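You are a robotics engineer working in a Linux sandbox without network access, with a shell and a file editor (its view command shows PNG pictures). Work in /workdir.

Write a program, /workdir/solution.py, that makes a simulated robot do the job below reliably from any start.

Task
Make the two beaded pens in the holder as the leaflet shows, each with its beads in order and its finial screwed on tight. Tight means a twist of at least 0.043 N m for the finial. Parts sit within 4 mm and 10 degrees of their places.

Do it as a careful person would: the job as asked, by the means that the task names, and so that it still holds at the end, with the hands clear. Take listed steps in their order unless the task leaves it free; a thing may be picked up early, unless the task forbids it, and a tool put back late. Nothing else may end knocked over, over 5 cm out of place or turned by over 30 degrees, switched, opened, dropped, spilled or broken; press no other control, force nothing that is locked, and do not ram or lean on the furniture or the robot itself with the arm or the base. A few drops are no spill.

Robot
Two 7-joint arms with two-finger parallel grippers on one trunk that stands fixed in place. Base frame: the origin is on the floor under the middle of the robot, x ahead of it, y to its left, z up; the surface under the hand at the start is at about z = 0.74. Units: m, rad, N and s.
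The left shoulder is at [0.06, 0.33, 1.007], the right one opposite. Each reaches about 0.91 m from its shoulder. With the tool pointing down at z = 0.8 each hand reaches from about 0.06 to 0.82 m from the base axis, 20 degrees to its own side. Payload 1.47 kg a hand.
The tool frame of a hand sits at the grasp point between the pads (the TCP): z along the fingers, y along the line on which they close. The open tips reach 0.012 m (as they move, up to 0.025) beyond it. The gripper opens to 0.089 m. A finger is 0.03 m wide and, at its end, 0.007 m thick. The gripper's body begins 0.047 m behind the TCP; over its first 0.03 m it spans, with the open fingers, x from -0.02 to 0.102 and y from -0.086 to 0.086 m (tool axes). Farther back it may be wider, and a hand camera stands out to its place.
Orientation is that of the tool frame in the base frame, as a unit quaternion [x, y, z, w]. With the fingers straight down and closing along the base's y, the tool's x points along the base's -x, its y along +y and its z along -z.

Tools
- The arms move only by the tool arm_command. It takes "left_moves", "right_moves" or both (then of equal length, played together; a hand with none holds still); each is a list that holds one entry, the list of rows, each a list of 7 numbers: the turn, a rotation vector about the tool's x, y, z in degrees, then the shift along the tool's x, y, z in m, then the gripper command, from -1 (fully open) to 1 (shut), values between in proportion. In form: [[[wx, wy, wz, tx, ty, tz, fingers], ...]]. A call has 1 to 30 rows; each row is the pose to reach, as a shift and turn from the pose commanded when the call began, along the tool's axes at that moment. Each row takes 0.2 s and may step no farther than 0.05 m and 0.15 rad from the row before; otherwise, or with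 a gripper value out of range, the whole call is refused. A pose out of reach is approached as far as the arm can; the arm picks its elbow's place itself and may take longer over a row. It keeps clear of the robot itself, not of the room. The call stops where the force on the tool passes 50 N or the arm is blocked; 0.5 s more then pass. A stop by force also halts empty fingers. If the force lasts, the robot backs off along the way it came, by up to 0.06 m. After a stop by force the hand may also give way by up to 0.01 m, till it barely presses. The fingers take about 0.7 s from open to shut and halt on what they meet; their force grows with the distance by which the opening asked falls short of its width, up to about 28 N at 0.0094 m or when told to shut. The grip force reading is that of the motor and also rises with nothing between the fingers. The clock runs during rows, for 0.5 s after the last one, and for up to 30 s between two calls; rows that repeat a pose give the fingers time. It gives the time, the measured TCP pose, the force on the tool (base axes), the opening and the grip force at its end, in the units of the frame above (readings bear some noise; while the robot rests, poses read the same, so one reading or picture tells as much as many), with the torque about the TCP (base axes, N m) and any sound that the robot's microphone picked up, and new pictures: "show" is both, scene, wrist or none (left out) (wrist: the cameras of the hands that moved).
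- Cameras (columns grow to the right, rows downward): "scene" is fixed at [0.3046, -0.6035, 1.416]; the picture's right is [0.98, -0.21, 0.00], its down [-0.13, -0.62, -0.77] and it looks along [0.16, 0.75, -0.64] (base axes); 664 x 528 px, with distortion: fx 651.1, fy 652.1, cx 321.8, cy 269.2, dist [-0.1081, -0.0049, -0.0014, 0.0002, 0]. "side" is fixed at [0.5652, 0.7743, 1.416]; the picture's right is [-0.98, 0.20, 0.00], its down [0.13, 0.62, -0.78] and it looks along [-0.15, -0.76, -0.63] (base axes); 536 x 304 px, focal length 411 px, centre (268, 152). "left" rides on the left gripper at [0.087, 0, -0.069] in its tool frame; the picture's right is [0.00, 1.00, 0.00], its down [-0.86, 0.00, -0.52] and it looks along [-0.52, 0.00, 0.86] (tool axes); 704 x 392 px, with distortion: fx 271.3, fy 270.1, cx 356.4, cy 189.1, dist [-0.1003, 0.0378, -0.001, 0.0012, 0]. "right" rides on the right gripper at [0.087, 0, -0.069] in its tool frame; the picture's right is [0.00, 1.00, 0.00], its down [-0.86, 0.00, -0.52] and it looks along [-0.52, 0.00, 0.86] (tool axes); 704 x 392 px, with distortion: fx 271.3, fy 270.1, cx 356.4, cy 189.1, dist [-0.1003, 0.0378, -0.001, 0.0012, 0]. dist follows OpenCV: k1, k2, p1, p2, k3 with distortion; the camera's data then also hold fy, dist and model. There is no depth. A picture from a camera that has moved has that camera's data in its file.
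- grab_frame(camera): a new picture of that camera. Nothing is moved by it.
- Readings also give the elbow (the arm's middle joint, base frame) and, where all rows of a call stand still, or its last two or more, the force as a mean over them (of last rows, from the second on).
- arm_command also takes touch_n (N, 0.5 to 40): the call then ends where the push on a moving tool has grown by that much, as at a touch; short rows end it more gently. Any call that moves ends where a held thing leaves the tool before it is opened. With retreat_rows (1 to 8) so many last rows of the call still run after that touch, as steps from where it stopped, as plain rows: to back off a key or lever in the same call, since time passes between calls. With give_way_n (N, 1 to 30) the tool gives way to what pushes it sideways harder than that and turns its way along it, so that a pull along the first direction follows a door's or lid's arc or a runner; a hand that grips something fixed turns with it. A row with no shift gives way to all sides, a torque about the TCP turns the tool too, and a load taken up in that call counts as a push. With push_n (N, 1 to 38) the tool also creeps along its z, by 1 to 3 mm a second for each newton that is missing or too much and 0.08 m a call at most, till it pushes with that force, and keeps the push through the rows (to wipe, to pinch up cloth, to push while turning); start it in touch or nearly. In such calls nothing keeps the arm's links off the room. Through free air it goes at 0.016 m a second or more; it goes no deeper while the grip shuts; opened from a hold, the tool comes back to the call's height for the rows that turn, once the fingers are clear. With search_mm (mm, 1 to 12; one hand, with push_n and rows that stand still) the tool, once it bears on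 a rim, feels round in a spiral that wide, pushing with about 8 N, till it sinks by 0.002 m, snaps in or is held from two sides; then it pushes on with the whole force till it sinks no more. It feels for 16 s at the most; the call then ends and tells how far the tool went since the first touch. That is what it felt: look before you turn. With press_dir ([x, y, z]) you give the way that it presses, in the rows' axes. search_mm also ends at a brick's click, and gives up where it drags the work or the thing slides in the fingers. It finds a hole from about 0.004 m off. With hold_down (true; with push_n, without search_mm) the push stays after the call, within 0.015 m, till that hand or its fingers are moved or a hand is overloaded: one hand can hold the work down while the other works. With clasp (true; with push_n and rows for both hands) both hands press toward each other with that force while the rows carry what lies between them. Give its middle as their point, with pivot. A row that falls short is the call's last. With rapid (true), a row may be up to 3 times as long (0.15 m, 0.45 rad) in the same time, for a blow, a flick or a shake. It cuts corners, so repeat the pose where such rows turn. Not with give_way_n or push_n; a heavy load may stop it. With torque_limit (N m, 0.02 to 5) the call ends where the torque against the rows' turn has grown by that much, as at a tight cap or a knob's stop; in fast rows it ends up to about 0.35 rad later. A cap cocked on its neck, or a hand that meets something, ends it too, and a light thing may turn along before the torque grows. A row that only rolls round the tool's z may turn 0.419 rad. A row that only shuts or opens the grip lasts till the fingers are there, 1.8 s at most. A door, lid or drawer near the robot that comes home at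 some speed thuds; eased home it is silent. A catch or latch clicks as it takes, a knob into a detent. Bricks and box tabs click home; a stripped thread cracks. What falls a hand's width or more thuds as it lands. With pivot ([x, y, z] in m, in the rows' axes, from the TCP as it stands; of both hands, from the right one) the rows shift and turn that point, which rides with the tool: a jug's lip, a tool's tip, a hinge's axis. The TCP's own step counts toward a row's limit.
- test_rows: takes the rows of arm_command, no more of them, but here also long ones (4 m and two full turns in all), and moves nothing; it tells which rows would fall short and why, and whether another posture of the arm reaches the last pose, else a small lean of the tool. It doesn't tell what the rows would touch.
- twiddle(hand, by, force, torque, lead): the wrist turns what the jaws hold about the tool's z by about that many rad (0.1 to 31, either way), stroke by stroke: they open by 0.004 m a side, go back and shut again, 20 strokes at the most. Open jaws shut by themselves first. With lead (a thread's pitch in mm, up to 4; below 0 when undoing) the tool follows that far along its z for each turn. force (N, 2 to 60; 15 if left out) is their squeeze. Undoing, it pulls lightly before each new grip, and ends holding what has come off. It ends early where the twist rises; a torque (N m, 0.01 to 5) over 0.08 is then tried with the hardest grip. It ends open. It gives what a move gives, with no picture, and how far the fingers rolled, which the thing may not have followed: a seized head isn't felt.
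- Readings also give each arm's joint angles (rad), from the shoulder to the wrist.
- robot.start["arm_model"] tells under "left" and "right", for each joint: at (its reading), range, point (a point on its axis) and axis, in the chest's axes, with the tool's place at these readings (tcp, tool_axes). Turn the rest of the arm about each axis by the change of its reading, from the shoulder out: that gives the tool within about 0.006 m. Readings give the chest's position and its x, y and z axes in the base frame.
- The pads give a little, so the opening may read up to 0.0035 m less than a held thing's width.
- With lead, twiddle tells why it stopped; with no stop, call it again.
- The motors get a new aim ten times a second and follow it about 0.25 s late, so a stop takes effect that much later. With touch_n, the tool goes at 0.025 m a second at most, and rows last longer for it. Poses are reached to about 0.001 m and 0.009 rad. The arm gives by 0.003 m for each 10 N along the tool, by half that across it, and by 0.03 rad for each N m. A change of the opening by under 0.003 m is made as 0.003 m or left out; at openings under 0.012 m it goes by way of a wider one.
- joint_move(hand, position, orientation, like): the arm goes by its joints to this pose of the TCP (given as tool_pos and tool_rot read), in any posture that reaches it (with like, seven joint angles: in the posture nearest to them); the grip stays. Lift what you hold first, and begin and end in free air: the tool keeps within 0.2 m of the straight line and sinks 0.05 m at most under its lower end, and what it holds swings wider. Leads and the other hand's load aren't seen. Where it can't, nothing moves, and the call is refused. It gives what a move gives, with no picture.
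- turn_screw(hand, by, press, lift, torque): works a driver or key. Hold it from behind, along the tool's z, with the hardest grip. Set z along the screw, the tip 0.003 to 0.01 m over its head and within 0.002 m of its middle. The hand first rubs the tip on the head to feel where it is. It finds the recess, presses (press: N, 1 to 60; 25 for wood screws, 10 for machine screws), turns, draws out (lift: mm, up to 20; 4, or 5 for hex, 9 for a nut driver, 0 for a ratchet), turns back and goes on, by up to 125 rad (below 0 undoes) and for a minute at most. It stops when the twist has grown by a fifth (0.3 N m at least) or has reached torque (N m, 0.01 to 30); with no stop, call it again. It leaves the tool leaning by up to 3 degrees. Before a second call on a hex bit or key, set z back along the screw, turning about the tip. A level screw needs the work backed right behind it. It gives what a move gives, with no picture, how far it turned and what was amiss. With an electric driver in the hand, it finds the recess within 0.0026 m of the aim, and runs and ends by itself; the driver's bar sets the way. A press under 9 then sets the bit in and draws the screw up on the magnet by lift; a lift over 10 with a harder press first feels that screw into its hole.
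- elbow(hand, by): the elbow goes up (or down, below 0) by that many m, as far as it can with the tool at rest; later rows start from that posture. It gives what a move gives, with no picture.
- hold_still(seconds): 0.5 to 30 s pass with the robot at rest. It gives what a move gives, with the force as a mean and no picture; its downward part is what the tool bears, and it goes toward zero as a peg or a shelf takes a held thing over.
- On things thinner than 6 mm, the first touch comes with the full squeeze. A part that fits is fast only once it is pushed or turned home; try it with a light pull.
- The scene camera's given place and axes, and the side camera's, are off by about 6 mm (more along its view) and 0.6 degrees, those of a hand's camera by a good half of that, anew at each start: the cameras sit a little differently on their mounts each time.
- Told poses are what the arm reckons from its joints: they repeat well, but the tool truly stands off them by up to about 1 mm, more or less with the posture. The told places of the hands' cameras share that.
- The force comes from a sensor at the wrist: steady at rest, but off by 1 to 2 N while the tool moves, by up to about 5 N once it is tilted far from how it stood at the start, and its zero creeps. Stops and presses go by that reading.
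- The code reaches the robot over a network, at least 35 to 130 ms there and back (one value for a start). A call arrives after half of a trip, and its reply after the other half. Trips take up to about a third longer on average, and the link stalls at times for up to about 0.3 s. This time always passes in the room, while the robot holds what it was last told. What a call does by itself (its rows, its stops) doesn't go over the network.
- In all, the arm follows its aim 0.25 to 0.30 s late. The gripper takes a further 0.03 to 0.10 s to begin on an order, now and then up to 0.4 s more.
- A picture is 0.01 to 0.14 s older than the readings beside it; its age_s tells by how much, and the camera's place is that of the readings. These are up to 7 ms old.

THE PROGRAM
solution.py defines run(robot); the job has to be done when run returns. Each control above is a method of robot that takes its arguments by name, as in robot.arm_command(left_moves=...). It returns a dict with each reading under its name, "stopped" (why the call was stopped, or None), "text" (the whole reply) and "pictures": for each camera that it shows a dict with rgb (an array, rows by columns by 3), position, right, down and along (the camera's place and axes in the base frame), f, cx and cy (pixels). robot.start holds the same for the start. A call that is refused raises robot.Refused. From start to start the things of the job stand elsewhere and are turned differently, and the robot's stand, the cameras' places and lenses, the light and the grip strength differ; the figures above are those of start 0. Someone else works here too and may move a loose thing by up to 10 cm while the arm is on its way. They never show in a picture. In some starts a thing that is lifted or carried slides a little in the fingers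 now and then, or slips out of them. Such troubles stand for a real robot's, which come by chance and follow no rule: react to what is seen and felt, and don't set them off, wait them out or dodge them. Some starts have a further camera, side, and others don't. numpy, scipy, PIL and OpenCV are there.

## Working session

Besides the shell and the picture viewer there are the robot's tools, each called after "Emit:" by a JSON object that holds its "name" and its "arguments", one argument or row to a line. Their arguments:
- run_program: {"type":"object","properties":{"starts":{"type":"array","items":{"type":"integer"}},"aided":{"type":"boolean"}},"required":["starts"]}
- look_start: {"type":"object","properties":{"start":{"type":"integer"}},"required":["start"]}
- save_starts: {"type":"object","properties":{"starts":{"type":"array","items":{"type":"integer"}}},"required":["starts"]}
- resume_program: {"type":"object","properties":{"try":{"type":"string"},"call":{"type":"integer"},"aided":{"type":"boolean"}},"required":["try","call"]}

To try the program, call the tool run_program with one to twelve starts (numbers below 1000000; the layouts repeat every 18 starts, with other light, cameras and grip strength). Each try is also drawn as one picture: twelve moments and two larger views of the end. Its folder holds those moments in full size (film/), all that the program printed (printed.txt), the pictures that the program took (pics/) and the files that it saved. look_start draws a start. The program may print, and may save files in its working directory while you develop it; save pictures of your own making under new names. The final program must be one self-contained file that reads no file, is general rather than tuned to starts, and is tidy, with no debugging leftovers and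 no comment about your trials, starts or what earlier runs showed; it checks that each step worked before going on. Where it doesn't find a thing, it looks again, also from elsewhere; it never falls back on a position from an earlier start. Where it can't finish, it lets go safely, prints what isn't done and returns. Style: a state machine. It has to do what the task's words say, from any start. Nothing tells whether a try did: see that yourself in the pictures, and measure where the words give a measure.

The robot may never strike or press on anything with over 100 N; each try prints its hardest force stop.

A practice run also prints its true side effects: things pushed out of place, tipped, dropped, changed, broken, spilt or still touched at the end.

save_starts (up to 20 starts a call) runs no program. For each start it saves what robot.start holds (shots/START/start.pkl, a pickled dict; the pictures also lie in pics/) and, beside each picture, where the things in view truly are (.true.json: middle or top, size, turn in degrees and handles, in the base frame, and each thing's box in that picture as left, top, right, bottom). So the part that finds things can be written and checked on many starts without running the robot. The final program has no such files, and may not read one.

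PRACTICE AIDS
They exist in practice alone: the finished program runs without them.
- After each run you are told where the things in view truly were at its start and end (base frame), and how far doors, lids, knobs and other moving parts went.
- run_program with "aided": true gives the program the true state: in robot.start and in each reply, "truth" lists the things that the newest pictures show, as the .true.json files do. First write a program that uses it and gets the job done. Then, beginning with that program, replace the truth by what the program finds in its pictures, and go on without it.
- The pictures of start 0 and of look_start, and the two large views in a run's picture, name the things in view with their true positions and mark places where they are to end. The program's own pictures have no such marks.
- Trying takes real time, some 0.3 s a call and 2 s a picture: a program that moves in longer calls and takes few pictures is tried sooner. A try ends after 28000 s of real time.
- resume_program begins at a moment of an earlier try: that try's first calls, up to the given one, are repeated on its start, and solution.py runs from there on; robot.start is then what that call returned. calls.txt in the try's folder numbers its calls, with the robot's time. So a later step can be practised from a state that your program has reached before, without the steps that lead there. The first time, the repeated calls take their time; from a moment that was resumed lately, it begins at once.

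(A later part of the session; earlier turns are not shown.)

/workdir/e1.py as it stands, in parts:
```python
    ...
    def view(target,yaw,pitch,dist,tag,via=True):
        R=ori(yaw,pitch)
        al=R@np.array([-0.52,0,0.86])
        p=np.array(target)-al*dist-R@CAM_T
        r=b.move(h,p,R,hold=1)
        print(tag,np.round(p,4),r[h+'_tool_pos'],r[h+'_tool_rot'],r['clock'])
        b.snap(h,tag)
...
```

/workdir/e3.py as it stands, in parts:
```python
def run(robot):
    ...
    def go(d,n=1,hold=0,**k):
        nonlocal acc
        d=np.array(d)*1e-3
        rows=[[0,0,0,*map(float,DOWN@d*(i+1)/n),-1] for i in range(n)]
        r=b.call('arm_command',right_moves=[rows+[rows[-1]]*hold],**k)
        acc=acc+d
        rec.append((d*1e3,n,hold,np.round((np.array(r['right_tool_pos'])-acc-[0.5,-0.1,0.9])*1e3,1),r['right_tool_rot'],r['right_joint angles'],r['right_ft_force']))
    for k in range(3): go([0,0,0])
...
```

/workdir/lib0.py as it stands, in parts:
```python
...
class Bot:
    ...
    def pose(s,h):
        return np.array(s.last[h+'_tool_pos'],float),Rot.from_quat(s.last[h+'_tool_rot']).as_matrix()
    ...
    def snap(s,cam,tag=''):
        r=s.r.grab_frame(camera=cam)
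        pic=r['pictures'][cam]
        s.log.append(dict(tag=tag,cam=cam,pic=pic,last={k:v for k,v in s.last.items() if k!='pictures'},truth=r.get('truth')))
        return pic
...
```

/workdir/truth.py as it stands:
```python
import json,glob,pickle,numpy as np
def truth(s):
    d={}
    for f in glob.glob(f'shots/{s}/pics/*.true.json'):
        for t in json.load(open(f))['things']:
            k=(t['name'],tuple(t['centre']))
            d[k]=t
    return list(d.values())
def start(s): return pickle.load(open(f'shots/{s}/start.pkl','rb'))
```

Emit:
{"name": "run_program", "arguments": {
  "starts": [0]
}}

```text
start 0: the program ran to its end; ended at 74 s after 66 calls; force stops 0; side effects: none; picture: runs/004_start0/film.png
truly, at the start (base frame, m): pink pen barrel middle [0.42, 0.194, 0.745], turned -129.0 degrees; red round bead middle [0.463, 0.089, 0.747], turned 17.0 degrees; white disc bead middle [0.617, -0.054, 0.744], turned 9.0 degrees; orange hexagon bead middle [0.476, 0.327, 0.747], turned -93.0 degrees; pink disc bead middle [0.424, -0.124, 0.744], turned 143.0 degrees; yellow cube bead middle [0.696, -0.148, 0.747], turned 20.0 degrees; teal pen barrel middle [0.533, -0.096, 0.745], turned 65.0 degrees; green cube bead middle [0.427, 0.01, 0.747], turned 23.0 degrees; black disc bead middle [0.62, -0.012, 0.744], turned 34.0 degrees; blue round bead middle [0.546, 0.196, 0.747], turned 90.0 degrees; teal disc bead middle [0.361, 0.082, 0.744], turned -134.0 degrees; purple hexagon bead middle [0.377, 0.036, 0.747], turned -165.0 degrees; finial middle [0.5, 0.188, 0.748], turned 13.0 degrees; finial middle [0.658, -0.033, 0.748], turned -125.0 degrees; leaflet middle [0.802, 0.167, 0.873], turned -85.0 degrees
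truly, at the end (base frame, m): pink pen barrel middle [0.42, 0.194, 0.745], turned -129.0 degrees; red round bead middle [0.463, 0.089, 0.747], turned 17.0 degrees; white disc bead middle [0.617, -0.054, 0.744], turned 9.0 degrees; orange hexagon bead middle [0.476, 0.327, 0.747], turned -93.0 degrees; pink disc bead middle [0.424, -0.124, 0.744], turned 143.0 degrees; yellow cube bead middle [0.696, -0.148, 0.747], turned 20.0 degrees; teal pen barrel middle [0.533, -0.096, 0.745], turned 65.0 degrees; green cube bead middle [0.427, 0.01, 0.747], turned 23.0 degrees; black disc bead middle [0.62, -0.012, 0.744], turned 34.0 degrees; blue round bead middle [0.546, 0.196, 0.747], turned 90.0 degrees; teal disc bead middle [0.361, 0.082, 0.744], turned -134.0 degrees; purple hexagon bead middle [0.377, 0.036, 0.747], turned -165.0 degrees; finial middle [0.5, 0.188, 0.748], turned 13.0 degrees; finial middle [0.658, -0.033, 0.748], turned -125.0 degrees; leaflet middle [0.802, 0.167, 0.873], turned -85.0 degrees
```

```bash
cd /workdir; cat runs/004*/rec.txt | tr -s ' ' | sed 's/, /,/g'
```

```text
[0. 0. 0.] 1 0 [-0.1 -0.2 0.2] [-0.001,1.0,0.0,-0.001] [0.386,0.162,0.099,2.046,-0.019,0.937,-2.648] [-0.2,0.1,-0.1]
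[0. 0. 0.] 1 0 [-0.1 -0.1 0.2] [-0.001,1.0,0.0,-0.001] [0.386,0.162,0.099,2.044,-0.019,0.937,-2.648] [0.0,0.0,-0.1]
[0. 0. 0.] 1 0 [-0.1 -0.1 0.2] [-0.001,1.0,0.0,-0.001] [0.386,0.162,0.099,2.044,-0.019,0.937,-2.648] [0.0,0.0,0.0]
[ 0. 0. -1.] 1 0 [ 0. -0.1 0.1] [-0.001,1.0,0.0,-0.001] [0.386,0.164,0.099,2.046,-0.019,0.934,-2.648] [0.1,0.0,0.0]
[ 0. 0. -1.] 1 0 [-0.3 -0.1 -0.2] [-0.001,1.0,0.0,-0.001] [0.386,0.164,0.099,2.047,-0.019,0.932,-2.648] [-0.1,0.0,0.0]
[ 0. 0. -1.] 1 0 [-0.1 1.1 -0.2] [-0.001,1.0,0.0,-0.001] [0.387,0.168,0.101,2.047,-0.021,0.929,-2.646] [0.0,-0.2,0.1]
[ 0. 0. -1.] 1 0 [-0.3 0. -0.2] [-0.001,1.0,0.0,-0.001] [0.386,0.168,0.099,2.051,-0.019,0.925,-2.648] [0.0,-0.2,0.1]
[ 0. 0. -1.] 1 0 [-0.3 0.1 -0.3] [-0.001,1.0,0.0,-0.001] [0.386,0.169,0.099,2.051,-0.021,0.923,-2.648] [-0.3,-0.1,-0.1]
[ 0. 0. -1.] 1 0 [ 0. 0.2 -0.2] [-0.001,1.0,0.0,-0.001] [0.386,0.171,0.099,2.053,-0.021,0.92,-2.646] [0.0,0.0,0.0]
[ 0. 0. -1.] 1 0 [-0.2 0. -0.5] [-0.001,1.0,0.0,-0.001] [0.386,0.173,0.099,2.054,-0.021,0.918,-2.646] [-0.1,0.0,0.0]
[ 0. 0. -1.] 1 0 [ 0. 0. -0.3] [-0.001,1.0,0.0,-0.001] [0.386,0.175,0.099,2.056,-0.021,0.915,-2.646] [0.2,0.1,0.0]
[ 0. 0. -1.] 1 0 [-0.1 0.1 -0.5] [-0.001,1.0,0.0,-0.001] [0.386,0.176,0.099,2.056,-0.021,0.911,-2.646] [-0.1,-0.1,0.0]
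[ 0. 0. -1.] 1 0 [-0.2 -0.1 -0.5] [-0.001,1.0,0.0,-0.001] [0.386,0.176,0.099,2.058,-0.021,0.909,-2.646] [0.1,0.0,0.0]
[ 0. 0. -1.] 1 0 [-0.1 0.1 -0.3] [-0.001,1.0,0.0,-0.001] [0.386,0.178,0.101,2.059,-0.023,0.906,-2.646] [0.0,-0.1,0.1]
[ 0. 0. -1.] 1 0 [ 0. 0.1 -0.5] [-0.001,1.0,0.0,-0.001] [0.386,0.182,0.101,2.059,-0.023,0.904,-2.646] [-0.1,-0.1,0.1]
[ 0. 0. -5.] 5 0 [ 0.3 0.2 -0.3] [-0.001,1.0,0.0,-0.001] [0.386,0.188,0.101,2.065,-0.023,0.892,-2.644] [-0.1,-0.1,0.1]
[ 0. 0. -5.] 5 0 [0.4 0.5 0. ] [-0.001,1.0,0.0,-0.001] [0.384,0.195,0.101,2.068,-0.024,0.88,-2.644] [-0.1,-0.1,0.0]
[ 0. 0. -5.] 5 0 [ 0.7 0.4 -0.4] [-0.001,1.0,0.0,-0.001] [0.384,0.204,0.101,2.073,-0.026,0.866,-2.642] [-0.1,0.1,0.1]
[ 0. 0. -5.] 5 0 [0. 0.7 0.2] [-0.001,1.0,0.0,-0.001] [0.384,0.211,0.101,2.08,-0.028,0.852,-2.641] [-0.2,0.0,0.0]
[0. 0. 1.] 1 0 [0.1 0.8 0.3] [-0.001,1.0,0.0,-0.001] [0.384,0.209,0.101,2.079,-0.028,0.855,-2.641] [0.0,-0.1,0.0]
[0. 0. 1.] 1 0 [0.2 0.6 0.2] [-0.001,1.0,0.0,-0.001] [0.384,0.208,0.103,2.079,-0.026,0.857,-2.641] [-0.1,-0.1,0.0]
[0. 0. 1.] 1 0 [0. 0.7 0.4] [-0.001,1.0,0.0,-0.001] [0.384,0.206,0.103,2.077,-0.026,0.86,-2.642] [-0.1,-0.1,0.1]
[0. 0. 1.] 1 0 [ 0. 0.7 -0.6] [-0.001,1.0,0.0,-0.001] [0.384,0.206,0.103,2.077,-0.026,0.86,-2.642] [-0.2,-0.2,0.0]
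[0. 0. 1.] 1 0 [0.2 0.8 0.4] [-0.001,1.0,0.0,0.0] [0.384,0.202,0.103,2.075,-0.026,0.866,-2.642] [0.1,-0.1,0.0]
[0. 0. 1.] 1 0 [0.1 0.8 0.5] [-0.001,1.0,0.0,-0.001] [0.384,0.202,0.103,2.073,-0.026,0.869,-2.642] [0.0,0.0,0.0]
[0. 0. 0.] 1 5 [0.1 0.7 0.5] [-0.001,1.0,0.0,-0.001] [0.384,0.202,0.103,2.073,-0.026,0.869,-2.642] [0.1,0.0,0.0]
[0. 0. 0.] 1 5 [0.1 0.7 0.5] [-0.001,1.0,0.0,-0.001] [0.384,0.202,0.103,2.073,-0.026,0.869,-2.642] [0.0,-0.1,-0.1]
[0. 0. 0.] 1 5 [0.1 0.7 0.5] [-0.001,1.0,0.0,-0.001] [0.384,0.202,0.103,2.073,-0.026,0.869,-2.642] [0.0,-0.1,-0.1]
[0.25 0. 0. ] 1 0 [-0.1 0.7 0.5] [-0.001,1.0,0.0,-0.001] [0.384,0.202,0.103,2.073,-0.026,0.869,-2.642] [0.0,0.1,0.1]
[0.25 0. 0. ] 1 0 [-0.4 0.7 0.5] [-0.001,1.0,0.0,-0.001] [0.384,0.202,0.103,2.073,-0.026,0.869,-2.642] [0.0,0.0,0.0]
[0.25 0. 0. ] 1 0 [-0.6 0.7 0.4] [-0.001,1.0,0.0,-0.001] [0.384,0.202,0.103,2.073,-0.026,0.869,-2.642] [0.1,0.0,0.1]
[0.25 0. 0. ] 1 0 [0.3 0.4 0.2] [-0.001,1.0,0.0,-0.001] [0.382,0.204,0.103,2.07,-0.026,0.869,-2.644] [0.0,0.0,-0.1]
[0.25 0. 0. ] 1 0 [-0. 0.5 0.2] [-0.001,1.0,0.0,-0.001] [0.382,0.204,0.103,2.07,-0.026,0.869,-2.642] [-0.1,0.0,0.0]
[0.25 0. 0. ] 1 0 [-0.3 0.5 0.3] [-0.001,1.0,0.0,-0.001] [0.382,0.204,0.103,2.07,-0.026,0.869,-2.642] [-0.1,0.0,-0.2]
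[0.25 0. 0. ] 1 0 [-0.5 0.5 0.3] [-0.001,1.0,0.0,-0.001] [0.382,0.204,0.103,2.07,-0.026,0.869,-2.642] [-0.2,-0.2,0.1]
[0.25 0. 0. ] 1 0 [-0.8 0.5 0.3] [-0.001,1.0,0.0,-0.001] [0.382,0.204,0.103,2.07,-0.026,0.869,-2.642] [-0.1,0.0,-0.1]
[-0.25 0. 0. ] 1 0 [-0.5 0.5 0.3] [-0.001,1.0,0.0,-0.001] [0.382,0.204,0.103,2.07,-0.026,0.869,-2.642] [-0.1,0.1,0.0]
[-0.25 0. 0. ] 1 0 [-0.3 0.5 0.3] [-0.001,1.0,0.0,-0.001] [0.382,0.204,0.103,2.07,-0.026,0.869,-2.642] [-0.2,0.1,-0.1]
[-0.25 0. 0. ] 1 0 [-0. 0.5 0.3] [-0.001,1.0,0.0,-0.001] [0.382,0.204,0.103,2.07,-0.026,0.869,-2.642] [-0.1,0.0,0.0]
[-0.25 0. 0. ] 1 0 [0.2 0.5 0.3] [-0.001,1.0,0.0,-0.001] [0.382,0.204,0.103,2.07,-0.026,0.869,-2.642] [-0.1,0.0,0.1]
[-0.25 0. 0. ] 1 0 [0.4 0.5 0.3] [-0.001,1.0,0.0,-0.001] [0.382,0.204,0.103,2.07,-0.026,0.869,-2.642] [-0.3,0.1,0.1]
[-0.25 0. 0. ] 1 0 [-0.2 0.7 0.4] [-0.001,1.0,0.0,-0.001] [0.384,0.202,0.103,2.073,-0.026,0.869,-2.642] [-0.2,-0.2,0.0]
[-0.25 0. 0. ] 1 0 [-0. 0.6 0.4] [-0.001,1.0,0.0,-0.001] [0.384,0.202,0.103,2.073,-0.026,0.869,-2.642] [-0.2,0.0,-0.1]
[-0.25 0. 0. ] 1 0 [0.2 0.6 0.4] [-0.001,1.0,0.0,-0.001] [0.384,0.202,0.103,2.073,-0.026,0.869,-2.642] [-0.2,0.0,-0.1]
[0. 0.25 0. ] 1 0 [0.2 0.4 0.4] [-0.001,1.0,0.0,-0.001] [0.384,0.202,0.103,2.073,-0.026,0.869,-2.642] [-0.1,-0.2,-0.2]
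[0. 0.25 0. ] 1 0 [0.2 0.1 0.4] [-0.001,1.0,0.0,-0.001] [0.384,0.202,0.103,2.073,-0.026,0.869,-2.642] [-0.2,0.1,0.0]
[0. 0.25 0. ] 1 0 [ 0.2 -0.1 0.4] [-0.001,1.0,0.0,-0.001] [0.384,0.202,0.103,2.073,-0.026,0.869,-2.642] [-0.2,-0.1,-0.1]
[0. 0.25 0. ] 1 0 [ 0.2 -0.4 0.4] [-0.001,1.0,0.0,-0.001] [0.384,0.202,0.103,2.073,-0.026,0.869,-2.642] [-0.1,0.0,0.1]
[0. 0.25 0. ] 1 0 [0.3 0.4 0.6] [-0.001,1.0,0.0,-0.001] [0.384,0.204,0.105,2.07,-0.026,0.869,-2.641] [-0.3,0.0,0.0]
[0. 0.25 0. ] 1 0 [0.3 0. 0.6] [-0.001,1.0,0.0,-0.001] [0.384,0.204,0.103,2.07,-0.026,0.869,-2.641] [-0.2,0.0,0.0]
[0. 0.25 0. ] 1 0 [ 0.3 -0.3 0.6] [-0.001,1.0,0.0,-0.001] [0.384,0.204,0.103,2.07,-0.026,0.869,-2.641] [0.0,-0.2,-0.1]
[0. 0.25 0. ] 1 0 [ 0.3 -0.5 0.6] [-0.001,1.0,0.0,-0.001] [0.384,0.204,0.103,2.07,-0.026,0.869,-2.641] [0.0,0.1,0.0]
[ 0. 0. -3.] 6 3 [ 0.4 -0.5 0.2] [-0.001,1.0,0.0,-0.001] [0.384,0.208,0.105,2.075,-0.028,0.86,-2.639] [-0.1,0.1,0.0]
[ 0. 0. -3.] 6 3 [ 0.2 -0.6 0.1] [-0.001,1.0,0.0,-0.001] [0.384,0.213,0.105,2.079,-0.028,0.852,-2.639] [-0.2,-0.1,0.0]
[ 0. 0. -3.] 6 3 [ 0.2 -0.8 -0.3] [-0.001,1.0,0.0,-0.001] [0.384,0.218,0.105,2.082,-0.03,0.843,-2.639] [0.0,0.0,0.0]
[ 0. 0. -3.] 6 3 [ 0.4 0.6 -0.6] [-0.001,1.0,0.0,-0.001] [0.384,0.225,0.105,2.082,-0.031,0.836,-2.635] [-0.2,0.0,0.1]
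[ 0. 0. -3.] 6 0 [0.3 0.1 0.5] [-0.001,1.0,0.0,-0.001] [0.384,0.229,0.105,2.084,-0.031,0.831,-2.635] [-0.1,-0.1,0.1]
[ 0. 0. -3.] 6 0 [0.2 0.2 0.4] [-0.001,1.0,0.0,-0.001] [0.384,0.234,0.105,2.087,-0.033,0.822,-2.635] [-0.1,-0.2,0.1]
[ 0. 0. -3.] 6 0 [0.4 0.1 0.2] [-0.001,1.0,0.0,-0.001] [0.384,0.239,0.105,2.091,-0.033,0.813,-2.634] [0.0,-0.1,0.0]
[ 0. 0. -3.] 6 0 [ 0. -0.2 -0.3] [-0.001,1.0,0.0,-0.001] [0.384,0.244,0.105,2.094,-0.035,0.805,-2.634] [-0.2,0.0,0.1]
[ 0. 0. -3.] 6 0 [ 0. 0. -0.3] [-0.001,1.0,0.0,-0.001] [0.384,0.25,0.105,2.098,-0.035,0.796,-2.634] [-0.1,0.0,-0.3]
[ 0. 0. -3.] 6 0 [-0.1 -0.1 0.2] [-0.001,1.0,0.0,-0.001] [0.384,0.253,0.105,2.1,-0.037,0.791,-2.632] [0.0,-0.3,0.1]
[0. 0. 0.] 2 0 [ 0.1 0.2 -1.7] [-0.001,1.0,0.0,-0.001] [0.384,0.258,0.105,2.101,-0.037,0.785,-2.632] [0.1,-0.2,-0.2]
[0. 0. 0.] 2 0 [ 0.3 0.1 -3.7] [-0.001,1.0,0.0,-0.001] [0.384,0.262,0.105,2.101,-0.038,0.78,-2.632] [0.0,0.0,-0.1]
```

```bash
cd /workdir; python3 -c "
import pickle,cv2,numpy as np
L=pickle.load(open('runs/003_start0/log.pkl','rb'))
print([l['tag'] for l in L])
ims=[L[i]['pic']['rgb'][:,:,::-1] for i in (0,1,2,4,10,11)]
cv2.imwrite('tmp/b.png',np.vstack([np.hstack(ims[i:i+2]) for i in range(0,6,2)]))
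ims=[cv2.resize(cv2.imread(f'shots/{i}/pics/000_right.png'),None,fx=0.66,fy=0.66,interpolation=cv2.INTER_AREA) for i in range(18)]
cv2.imwrite('tmp/a.png',np.vstack([np.hstack(ims[i:i+3]) for i in range(0,18,3)]))
"
```

```text
['calright0.06_0', 'calright0.06_-90', 'calright0.06_-180', 'calright0.06_-270', 'calright0.16_-270', 'calright0.16_-180', 'calright0.16_-90', 'calright0.16_0', 'w0.06', 'w0.03', 'w0.015', 'w0.0', 'calleft0.06_0', 'calleft0.06_-90', 'calleft0.06_-180', 'calleft0.06_-270', 'calleft0.16_-270', 'calleft0.16_-180', 'calleft0.16_-90', 'calleft0.16_0']
```

View /workdir/tmp/b.png

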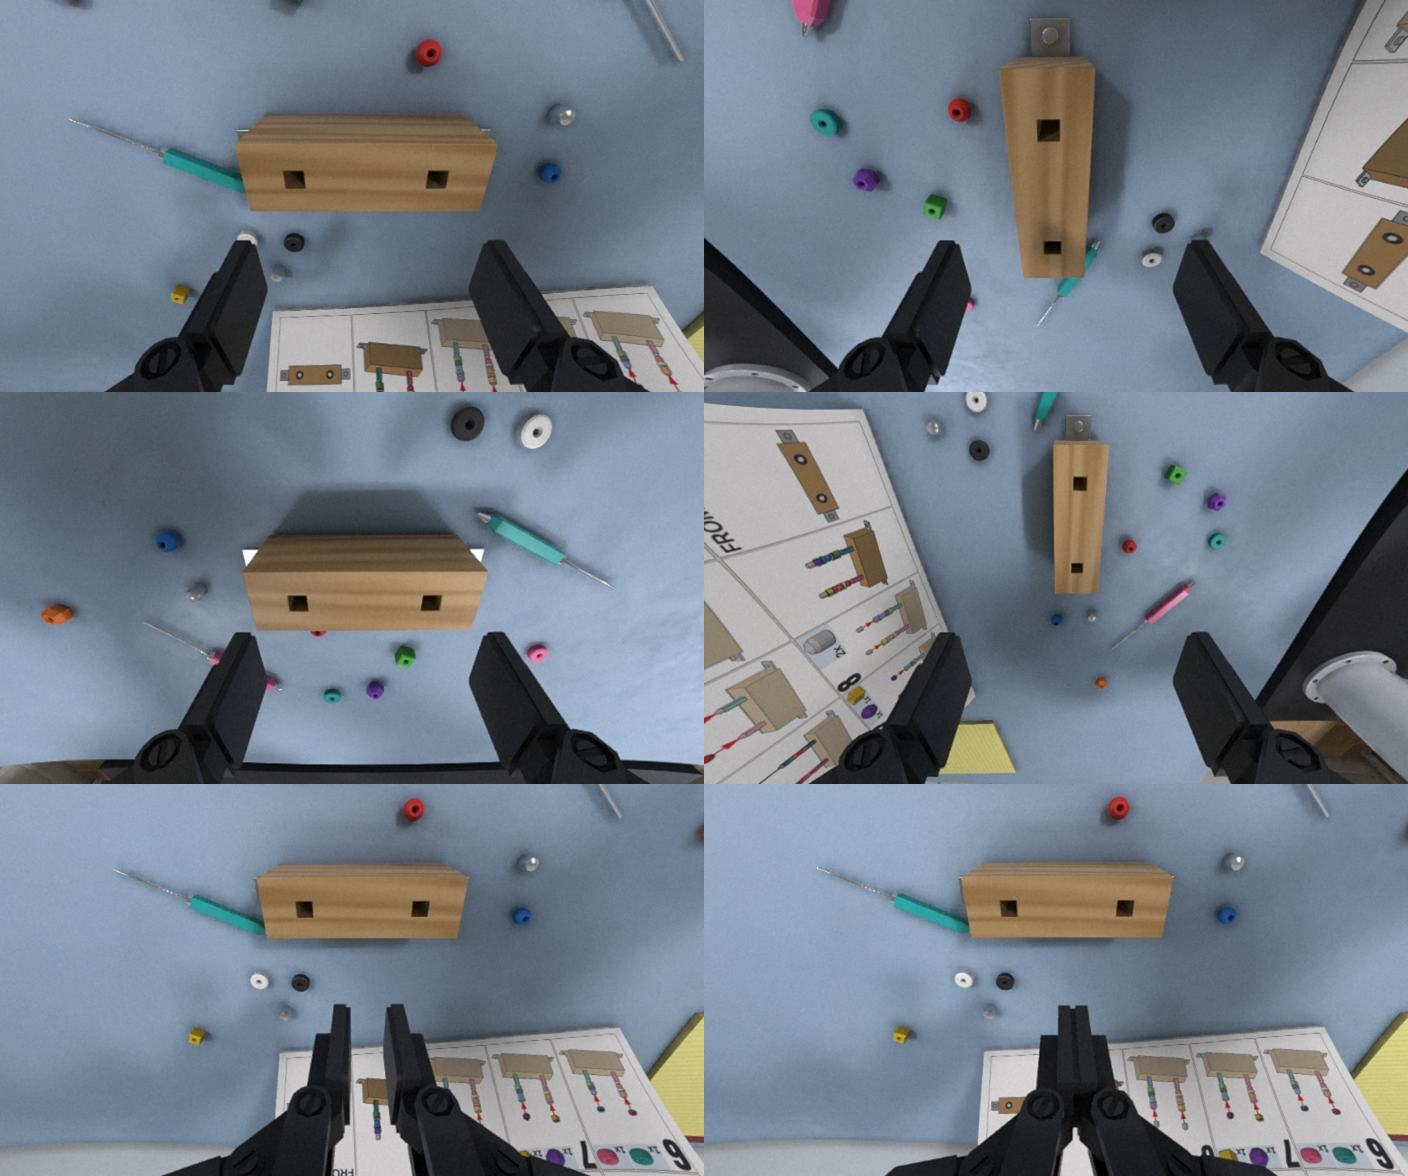

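View /workdir/tmp/a.png

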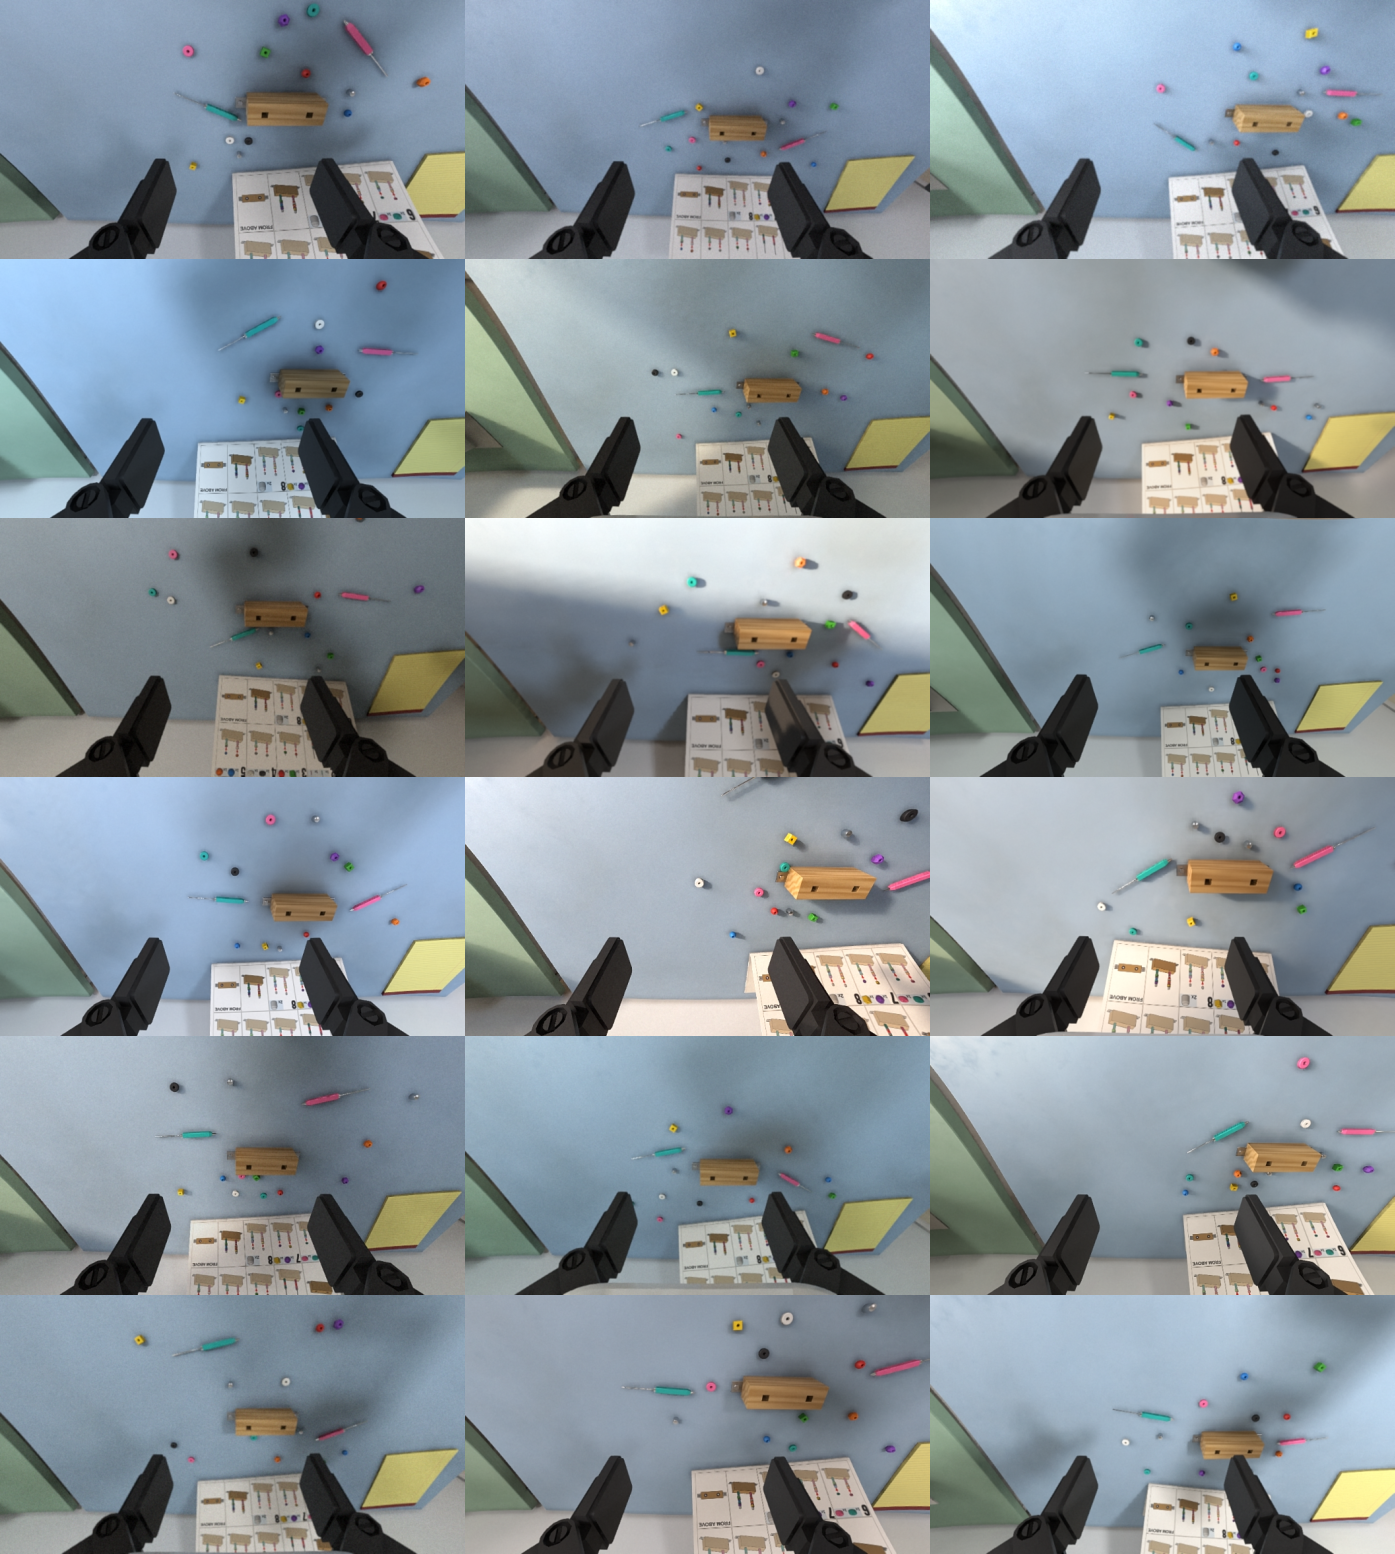

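```bash
cd /workdir; mkdir -p src; cat > src/a_base.py <<'E'
import math
from dataclasses import dataclass, field

import cv2
import numpy as np
from scipy import ndimage
from scipy.optimize import least_squares, minimize
from scipy.spatial.transform import Rotation

MM = 0.001
DEG = math.pi / 180
UP = np.array([0.0, 0.0, 1.0])


# ---------------------------------------------------------------- geometry

def unit(v):
    v = np.asarray(v, float)
    return v / np.maximum(np.linalg.norm(v, axis=-1, keepdims=True), 1e-12)


def turn(rotvec):
    return cv2.Rodrigues(np.asarray(rotvec, float))[0]


def rotvec(rot):
    return Rotation.from_matrix(rot).as_rotvec()


def about_z(angle):
    c, s = math.cos(angle), math.sin(angle)
    return np.array([[c, -s, 0], [s, c, 0], [0, 0, 1.0]])


def about_y(angle):
    c, s = math.cos(angle), math.sin(angle)
    return np.array([[c, 0, s], [0, 1.0, 0], [-s, 0, c]])


def heading(angle):
    return np.array([math.cos(angle), math.sin(angle), 0.0])


def wrap(angle, period=2 * math.pi):
    return (angle + period / 2) % period - period / 2


def tool_rot(yaw, pitch=0.0):
    """Fingers down; yaw 0 has the camera on the robot's side, pitch swings the fingers toward the camera's side."""
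    return about_z(yaw) @ np.diag([-1.0, 1.0, -1.0]) @ about_y(pitch)


def ring(radius, z, count=24, phase=0.0):
    a = phase + 2 * math.pi * np.arange(count) / count
    return np.stack([radius * np.cos(a), radius * np.sin(a), np.full(count, z)], 1)


def box_corners(low, high):
    return np.array([[x, y, z] for x in (low[0], high[0]) for y in (low[1], high[1]) for z in (low[2], high[2])], float)


@dataclass
class Pose:
    p: np.ndarray
    r: np.ndarray = field(default_factory=lambda: np.eye(3))

    def __matmul__(self, other):
        return Pose(self.p + self.r @ other.p, self.r @ other.r)

    def apply(self, points):
        return np.asarray(points, float) @ self.r.T + self.p

    def inverse(self):
        return Pose(-self.r.T @ self.p, self.r.T)

    def shifted(self, offset):
        return Pose(self.p + offset, self.r)

    def toward(self, other, share):
        return Pose(self.p + share * (other.p - self.p), self.r @ turn(share * rotvec(self.r.T @ other.r)))


# ---------------------------------------------------------------- cameras

class View:
    """A picture with its camera; mount is the camera's true pose in its told frame (shift, rotation vector)."""

    def __init__(self, picture, mount=None):
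        self.rgb = np.asarray(picture["rgb"])[:, :, :3].astype(np.float32)
        axes = np.stack([picture["right"], picture["down"], picture["along"]], 1).astype(float)
        left, _, right = np.linalg.svd(axes)
        self.told = Pose(np.array(picture["position"], float), left @ right)
        self.focal = np.array([picture["f"], picture.get("fy", picture["f"])], float)
        self.centre = np.array([picture["cx"], picture["cy"]], float) + PIXEL_ORIGIN
        self.dist = np.array(picture.get("dist", [0.0] * 5), float)
        self.hidden = np.zeros(self.rgb.shape[:2], np.float32)
        self.set_mount(np.zeros(6) if mount is None else mount)

    def set_mount(self, mount):
        self.pose = self.told @ Pose(np.asarray(mount[:3]), turn(mount[3:]))

    def project(self, points):
        local = (np.asarray(points, float) - self.pose.p) @ self.pose.r
        depth = np.maximum(local[..., 2], 0.005)
        x, y = local[..., 0] / depth, local[..., 1] / depth
        k1, k2, p1, p2, k3 = self.dist
        rr = np.minimum(x * x + y * y, 3.0)
        gain = 1 + rr * (k1 + rr * (k2 + rr * k3))
        u = x * gain + 2 * p1 * x * y + p2 * (rr + 2 * x * x)
        v = y * gain + p1 * (rr + 2 * y * y) + 2 * p2 * x * y
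        return np.stack([u, v], -1) * self.focal + self.centre

    def rays(self, pixels):
        pixels = np.asarray(pixels, float)
        normal = ((pixels - self.centre) / self.focal).reshape(-1, 1, 2)
        flat = cv2.undistortPointsIter(normal, np.eye(3), self.dist, None, None, (cv2.TERM_CRITERIA_COUNT, 20, 0))
        local = np.concatenate([flat.reshape(pixels.shape), np.ones(pixels.shape[:-1] + (1,))], -1)
        return unit(local @ self.pose.r.T)

    def on_level(self, pixels, z):
        rays = self.rays(pixels)
        return self.pose.p + rays * ((z - self.pose.p[2]) / np.minimum(rays[..., 2:], -0.01))

    def scale(self, point):
        """Pixels per metre at a point."""
        return self.focal[0] / max((point - self.pose.p) @ self.pose.r[:, 2], 0.005)

    def sample(self, pixels, image=None, border=0.0):
        image = self.rgb if image is None else image
        at = np.asarray(pixels, np.float32)
        grid = at.reshape(-1, at.shape[-2], 2) if at.ndim > 1 else at.reshape(1, 1, 2)
        out = cv2.remap(image, grid, None, cv2.INTER_LINEAR, borderMode=cv2.BORDER_CONSTANT, borderValue=[border] * 3)
        return out.reshape(at.shape[:-1] + image.shape[2:])

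    def sees(self, pixels):
        return self.sample(pixels, self.hidden, border=1.0) < 0.05

    def hide(self, points, grow=2):
        """Marks the convex body through these points as an obstruction."""
        outline = cv2.convexHull(np.round(self.project(points)).astype(np.int32))
        cv2.fillConvexPoly(self.hidden, outline, 1.0)
        if grow:
            cv2.polylines(self.hidden, [outline], True, 1.0, 2 * grow)


PIXEL_ORIGIN = 0.0
E
cat > t_hold.py <<'E'
exec(open('src/a_base.py').read())
import pickle
def edges_of_loop(view,loop,step=3.0,trim=0.1):
    # loop: 3D polygon; returns (edge index, t), normals outward
    px=view.project(loop); n=len(loop); c=px.mean(0)
    I=[];T=[]
    for i in range(n):
        L=np.linalg.norm(px[(i+1)%n]-px[i]); m=max(int(L/step),1); tr=min(2.5/max(L,1e-6),0.4)
        for t in np.linspace(tr,1-tr,m): I.append((i,(i+1)%n)); T.append(t)
    I=np.array(I);T=np.array(T)[:,None]
    P=loop[I[:,0]]*(1-T)+loop[I[:,1]]*T
    p=view.project(P); d=unit(view.project(P+1e-3*(loop[I[:,1]]-loop[I[:,0]]))-p)
    N=np.stack([d[:,1],-d[:,0]],1); N*=np.sign(((p-c)*N).sum(1))[:,None]
    return I,T,p,N
def find_edge(view,feat,p,N,reach):
    s=np.arange(-reach-2,reach+2.01,0.5)
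    prof=view.sample(p[:,None]+N[:,None]*s[None,:,None],feat)
    g=-ndimage.gaussian_filter1d(prof,1.5,axis=1,order=1)[:,3:-3]; s=s[3:-3]
    k=np.clip(g.argmax(1),1,len(s)-2); i=np.arange(len(k))
    a,b,c=g[i,k-1],g[i,k],g[i,k+1]
    off=s[k]+0.5*np.clip(0.5*(a-c)/np.minimum(a-2*b+c,-1e-6),-1,1)
    return off,b
def model(x):
    L,W,H,S,D=x[10:15]
    P=Pose(np.array([x[0],x[1],x[2]]),about_z(x[3]))
    box=box_corners([-W/2,-L/2,0],[W/2,L/2,H])
    holes=[np.array([[a*D/2,k*S/2+b*D/2,H] for a,b in ((-1,-1),(1,-1),(1,1),(-1,1))]) for k in (-1,1)]
    return P.apply(np.vstack([box]+holes))
L=pickle.load(open('runs/003_start0/log.pkl','rb'))
for hand in ('right','left'):
  for PIXEL_ORIGIN in (0,-0.5):
    V=[View(l['pic']) for l in L if l['tag'].startswith('cal'+hand)]
    x=np.array([0.535,0.05,0.74,0,0,0,0,0,0,0,0.14,0.04,0.06,0.08,0.012])
    for it,reach in enumerate((14,10,6,4,3,2,2)):
        obs=[]
        M=model(x)
        for v in V:
            v.set_mount(x[4:10])
            wood=(v.rgb[...,0]-v.rgb[...,2])
            lum=-v.rgb.mean(2)
            hull=cv2.convexHull(v.project(M[:8]).astype(np.float32),returnPoints=False).ravel()
            loops=[(hull,wood)]+([(np.arange(8,12),lum),(np.arange(12,16),lum)] if it>1 else [])
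            for idx,f in loops:
                I,T,p,N=edges_of_loop(v,M[idx],3.0 if f is wood else 1.5)
                off,g=find_edge(v,f,p,N,reach)
                ok=g>3
                obs.append((v,idx[I][ok],T[ok],(p+N*off[:,None])[ok],N[ok],f is lum))
        def res(x,split=False):
            M=model(x); out=[]
            for v,I,T,q,N,_ in obs:
                v.set_mount(x[4:10])
                out.append(((v.project(M[I[:,0]]*(1-T)+M[I[:,1]]*T)-q)*N).sum(1))
            if split: return out
            return np.concatenate(out+[(x[14:15]-0.012)*100])
        x=least_squares(res,x,loss='soft_l1',f_scale=0.5,x_scale=1e-3).x
    print(hand,PIXEL_ORIGIN,np.round(x*1000,2),np.round([np.median(abs(r)) for r in res(x,True)],2)[::3])
E
python3 t_hold.py
```

```text
right 0 [523.79  50.08 784.19 -13.75  -3.41  23.03 -35.37  -4.31  -9.03  13.95
 139.88  43.94  55.63  80.22  11.48] [0.11 0.11 0.12 0.17 0.15 0.14 0.14 0.14]
right -0.5 [523.78  50.14 783.52 -19.68  -2.91  22.61 -34.97  -2.86 -13.84  18.92
 140.02  43.97  55.65  80.3   11.5 ] [0.1  0.1  0.11 0.17 0.15 0.14 0.14 0.13]
left 0 [ 525.48   49.09  847.57  121.28   -6.86   59.48  -88.78    4.89   69.71
 -101.2   139.59   43.91   56.42   79.82   11.5 ] [0.36 0.15 0.14 0.08 0.18 0.18 0.12 0.14]
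left -0.5 [ 525.48   49.06  847.88  123.99   -7.1    59.61  -89.16    6.3    69.24
 -103.62  139.71   43.95   56.43   79.9    11.51] [0.39 0.15 0.15 0.09 0.18 0.18 0.12 0.14]
```

```bash
cd /workdir; cat > t_grip.py <<'E'
exec(open('src/a_base.py').read())
from truth import *
out=[]
for s in (2,7):
    st=start(s); v=View(st['pictures']['scene'])
    P=Pose(np.array(st['right_tool_pos']),Rotation.from_quat(st['right_tool_rot']).as_matrix())
    xs=np.arange(-0.12,0.14,0.0005); zs=np.arange(-0.28,0.06,0.0005)
    G=np.stack([xs[None,:]+0*zs[:,None],0*xs[None,:]+0*zs[:,None],zs[:,None]+0*xs[None,:]],-1)
    im=v.sample(v.project(P.apply(G))).astype(np.uint8)[:,:,::-1].copy()
    for x in np.arange(-0.12,0.14,0.02):
        c=int((x+0.12)/0.0005+.5); cv2.line(im,(c,0),(c,999),(0,200,0),1); cv2.putText(im,f'{x*1000:.0f}',(c+1,670),0,0.4,(0,0,255))
    for z in np.arange(-0.28,0.06,0.02):
        c=int((z+0.28)/0.0005+.5); cv2.line(im,(0,c),(999,c),(0,200,0),1); cv2.putText(im,f'{z*1000:.0f}',(0,c-1),0,0.4,(0,0,255))
    out.append(im)
cv2.imwrite('tmp/a.png',np.hstack(out))
E
python3 t_grip.py
```

```text
(no output)
```

View /workdir/tmp/a.png

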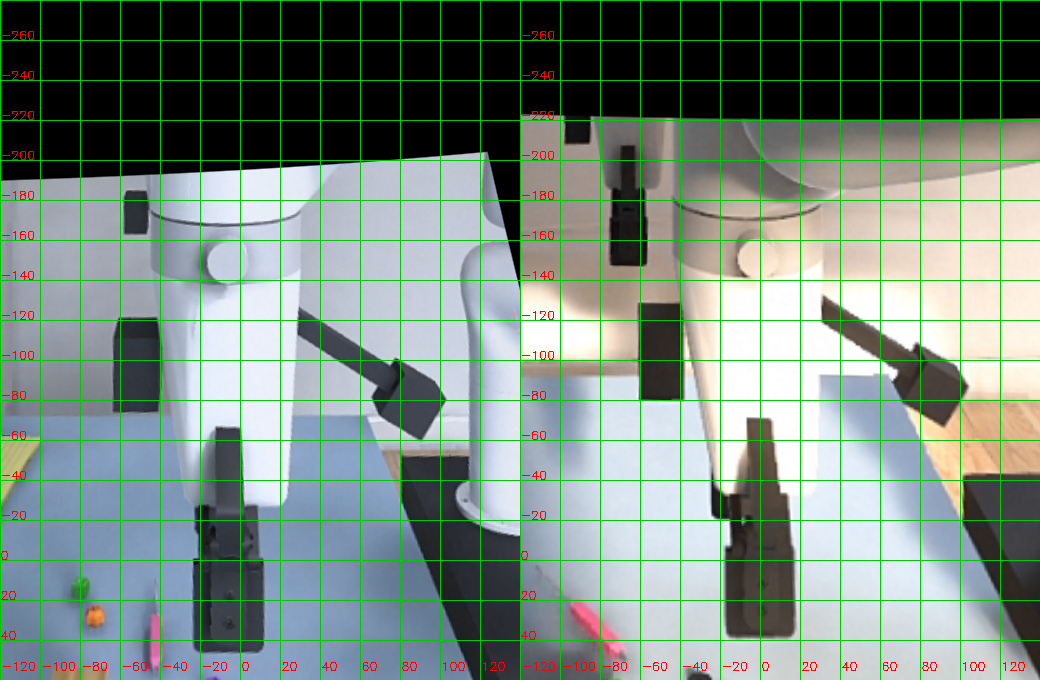

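```bash
cd /workdir; cat > src/b_arm.py <<'E'


# ---------------------------------------------------------------- the arms

FULL_OPENING = 0.089
TIP = 0.025            # reach of the fingertips beyond the TCP at small openings
WRIST_ROLL = 2.7       # usable roll of the wrist to either side
CAMERA_IN_TOOL = np.array([0.087, 0.0, -0.069])
CAMERA_LOOK = unit([-0.52, 0.0, 0.86])


class Kinematics:
    def __init__(self, model, chest):
        self.at = np.array(model["at"], float)
        self.limits = np.array(model["range"], float)
        self.points = chest.apply(model["point"])
        self.axes = unit(np.array(model["axis"], float) @ chest.r.T)
        left, _, right = np.linalg.svd(np.array(model["tool_axes"], float).T)
        self.tool = chest @ Pose(np.array(model["tcp"], float), left @ right)
        self.shoulder = self.points[0]

    def forward(self, joints):
        """The tool's pose, a point on each joint's axis, and the axes."""
        rot, shift = np.eye(3), np.zeros(3)
        points, axes = np.empty((7, 3)), np.empty((7, 3))
        for i in range(7):
            points[i], axes[i] = rot @ self.points[i] + shift, rot @ self.axes[i]
            rot = rot @ turn(self.axes[i] * (joints[i] - self.at[i]))
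            shift = points[i] - rot @ self.points[i]
        return Pose(rot @ self.tool.p + shift, rot @ self.tool.r), points, axes

    def solve(self, goal, joints, rounds=8):
        """Least joint motion to the goal, as the controller does it; None where that fails."""
        joints = np.array(joints, float)
        for _ in range(rounds):
            pose, points, axes = self.forward(joints)
            error = np.concatenate([goal.p - pose.p, 0.3 * cv2.Rodrigues(goal.r @ pose.r.T)[0].ravel()])
            if error @ error < 1e-6:
                inside = np.all(joints > self.limits[:, 0] + 0.08) and np.all(joints < self.limits[:, 1] - 0.08)
                return joints if inside and joints[3] > 0.62 else None
            jacobian = np.vstack([np.cross(axes, pose.p - points).T, 0.3 * axes.T])
            step = jacobian.T @ np.linalg.solve(jacobian @ jacobian.T + 1e-4 * np.eye(6), error)
            joints += step * min(1.0, 0.4 / max(np.abs(step).max(), 1e-9))
        return None
E
cat > t_kin.py <<'E'
exec(open('src/a_base.py').read()); exec(open('src/b_arm.py').read())
from truth import *
st=start(0)
chest=Pose(np.array(st['chest position']),np.array(st['chest axes']).T)
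K=Kinematics(st['arm_model']['right'],chest)
for run in ('003','002'):
  L=pickle.load(open(f'runs/{run}_start0/log.pkl','rb'))
  q=K.at; P0=K.forward(q)[0]
  for l in L[:12]:
    r=l['last']; P=Pose(np.array(r['right_tool_pos']),Rotation.from_quat(r['right_tool_rot']).as_matrix())
    F=K.forward(r['right_joint angles'])[0]
    for t in np.linspace(0,1,15):
        q2=K.solve(P0.toward(P,t),q)
        if q2 is not None: q=q2
    print(l['tag'],np.round((F.p-P.p)*1e3,1),np.round(q-r['right_joint angles'],2),q2 is None); P0=P; q=np.array(r['right_joint angles'])
import time; t=time.time()
for i in range(200): K.forward(q)
print((time.time()-t)/200)
for j4 in (0.3,0.45,0.62,0.8):
    _,p,_=K.forward([0,0.5,0,j4,0,1,0]); print(j4,np.linalg.norm(p[5]-p[0]))
E
python3 t_kin.py
```

```text
calright0.06_0 [-0.5  0.3 -0.3] [ 0.02 -0.   -0.03  0.    0.02 -0.   -0.01] False
calright0.06_-90 [-0.3  0.3  0. ] [-0.  0. -0. -0.  0.  0.  0.] False
calright0.06_-180 [-1.   0.6 -0.6] [-0. -0. -0. -0.  0. -0. -0.] False
calright0.06_-270 [-0.3  0.8  0.4] [-0.02 -0.01  0.03  0.   -0.02 -0.01  0.01] False
calright0.16_-270 [ 0.5 -0.3  0.7] [ 0.01  0.01 -0.02 -0.    0.01  0.   -0.01] False
calright0.16_-180 [-0.4  0.4  0.1] [-0.  0.  0. -0. -0. -0.  0.] False
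calright0.16_-90 [-0.3  1.2  0.2] [-0.01  0.    0.01 -0.   -0.    0.    0.  ] False
calright0.16_0 [-0.3  0.5  1.1] [ 0.03  0.   -0.04  0.    0.02 -0.   -0.01] False
w0.06 [ 0.5 -0.3  0.3] [-0.02 -0.    0.03  0.   -0.01 -0.    0.01] False
w0.03 [0.4 0.3 0.7] [-0. -0.  0.  0.  0. -0. -0.] False
w0.015 [ 0.6 -0.3  0.1] [ 0. -0.  0.  0.  0. -0.  0.] False
w0.0 [ 0.5 -0.4 -0.2] [-0.  0.  0. -0.  0.  0. -0.] False
leaf1 [-0.1 -0.4  0.7] [ 0.02 -0.   -0.02  0.    0.02 -0.01 -0.01] False
leaf2 [ 0.3 -0.7 -0.2] [ 0.   -0.   -0.01 -0.    0.01 -0.   -0.  ] False
leaf3 [ 0.3 -0.1  0.5] [-0.02  0.    0.03 -0.   -0.03  0.    0.02] False
holder [ 0.1 -0.5  0.1] [-0.02  0.    0.03 -0.   -0.02  0.    0.01] False
holder2 [-0.3 -0.1 -0.3] [-0.04 -0.19  0.01  0.35 -0.   -0.18  0.  ] True
pen [-0.2  0.1  0.3] [ 0.26  0.78  0.04 -1.57  0.14  1.11  0.07] True
pen2 [-0.1  0.5  0.2] [ 0.   -0.   -0.01  0.01  0.01 -0.   -0.01] False
fin [0.5 0.2 0.7] [-0. -0.  0.  0. -0. -0.  0.] False
fin2 [-0.2  0.8  0.8] [-0.02 -0.12  0.    0.22 -0.   -0.11  0.01] True
beads [ 0.2 -0.1 -0.4] [ 0.03 -0.01 -0.03  0.    0.02 -0.   -0.01] False
beads2 [ 0.2 -0.4  0.4] [ 0.01 -0.   -0.01  0.    0.01 -0.   -0.  ] False
7.231235504150391e-05
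0.3 0.6480026585399834
0.45 0.6486074428224119
0.62 0.6449151907407793
0.8 0.635966711349338
```

```bash
cd /workdir; cat > t_pen.py <<'E'
exec(open('src/a_base.py').read())
import pickle
L=pickle.load(open('runs/002_start0/log.pkl','rb'))
out=[]
for i in (5,6):
    v=View(L[i]['pic'])
    P=Pose(np.array([0.533,-0.096,0.7455]),about_z((65+180)*DEG))
    xs=np.arange(-0.085,0.085,0.000125); zs=np.arange(-0.015,0.015,0.000125)
    G=np.stack([xs[None,:]+0*zs[:,None],zs[:,None]+0*xs[None,:],0*xs[None,:]+0*zs[:,None]],-1)
    im=v.sample(v.project(P.apply(G))).astype(np.uint8)[:,:,::-1].copy()
    for x in np.arange(-0.08,0.081,0.01):
        c=int((x+0.085)/0.000125+.5); cv2.line(im,(c,0),(c,60),(0,200,0),1); cv2.line(im,(c,190),(c,260),(0,200,0),1);cv2.putText(im,f'{x*1000:.0f}',(c+1,12),0,0.4,(0,0,255))
    out.append(im)
cv2.imwrite('tmp/a.png',np.vstack(out))
E
python3 t_pen.py
```

```text
(no output)
```

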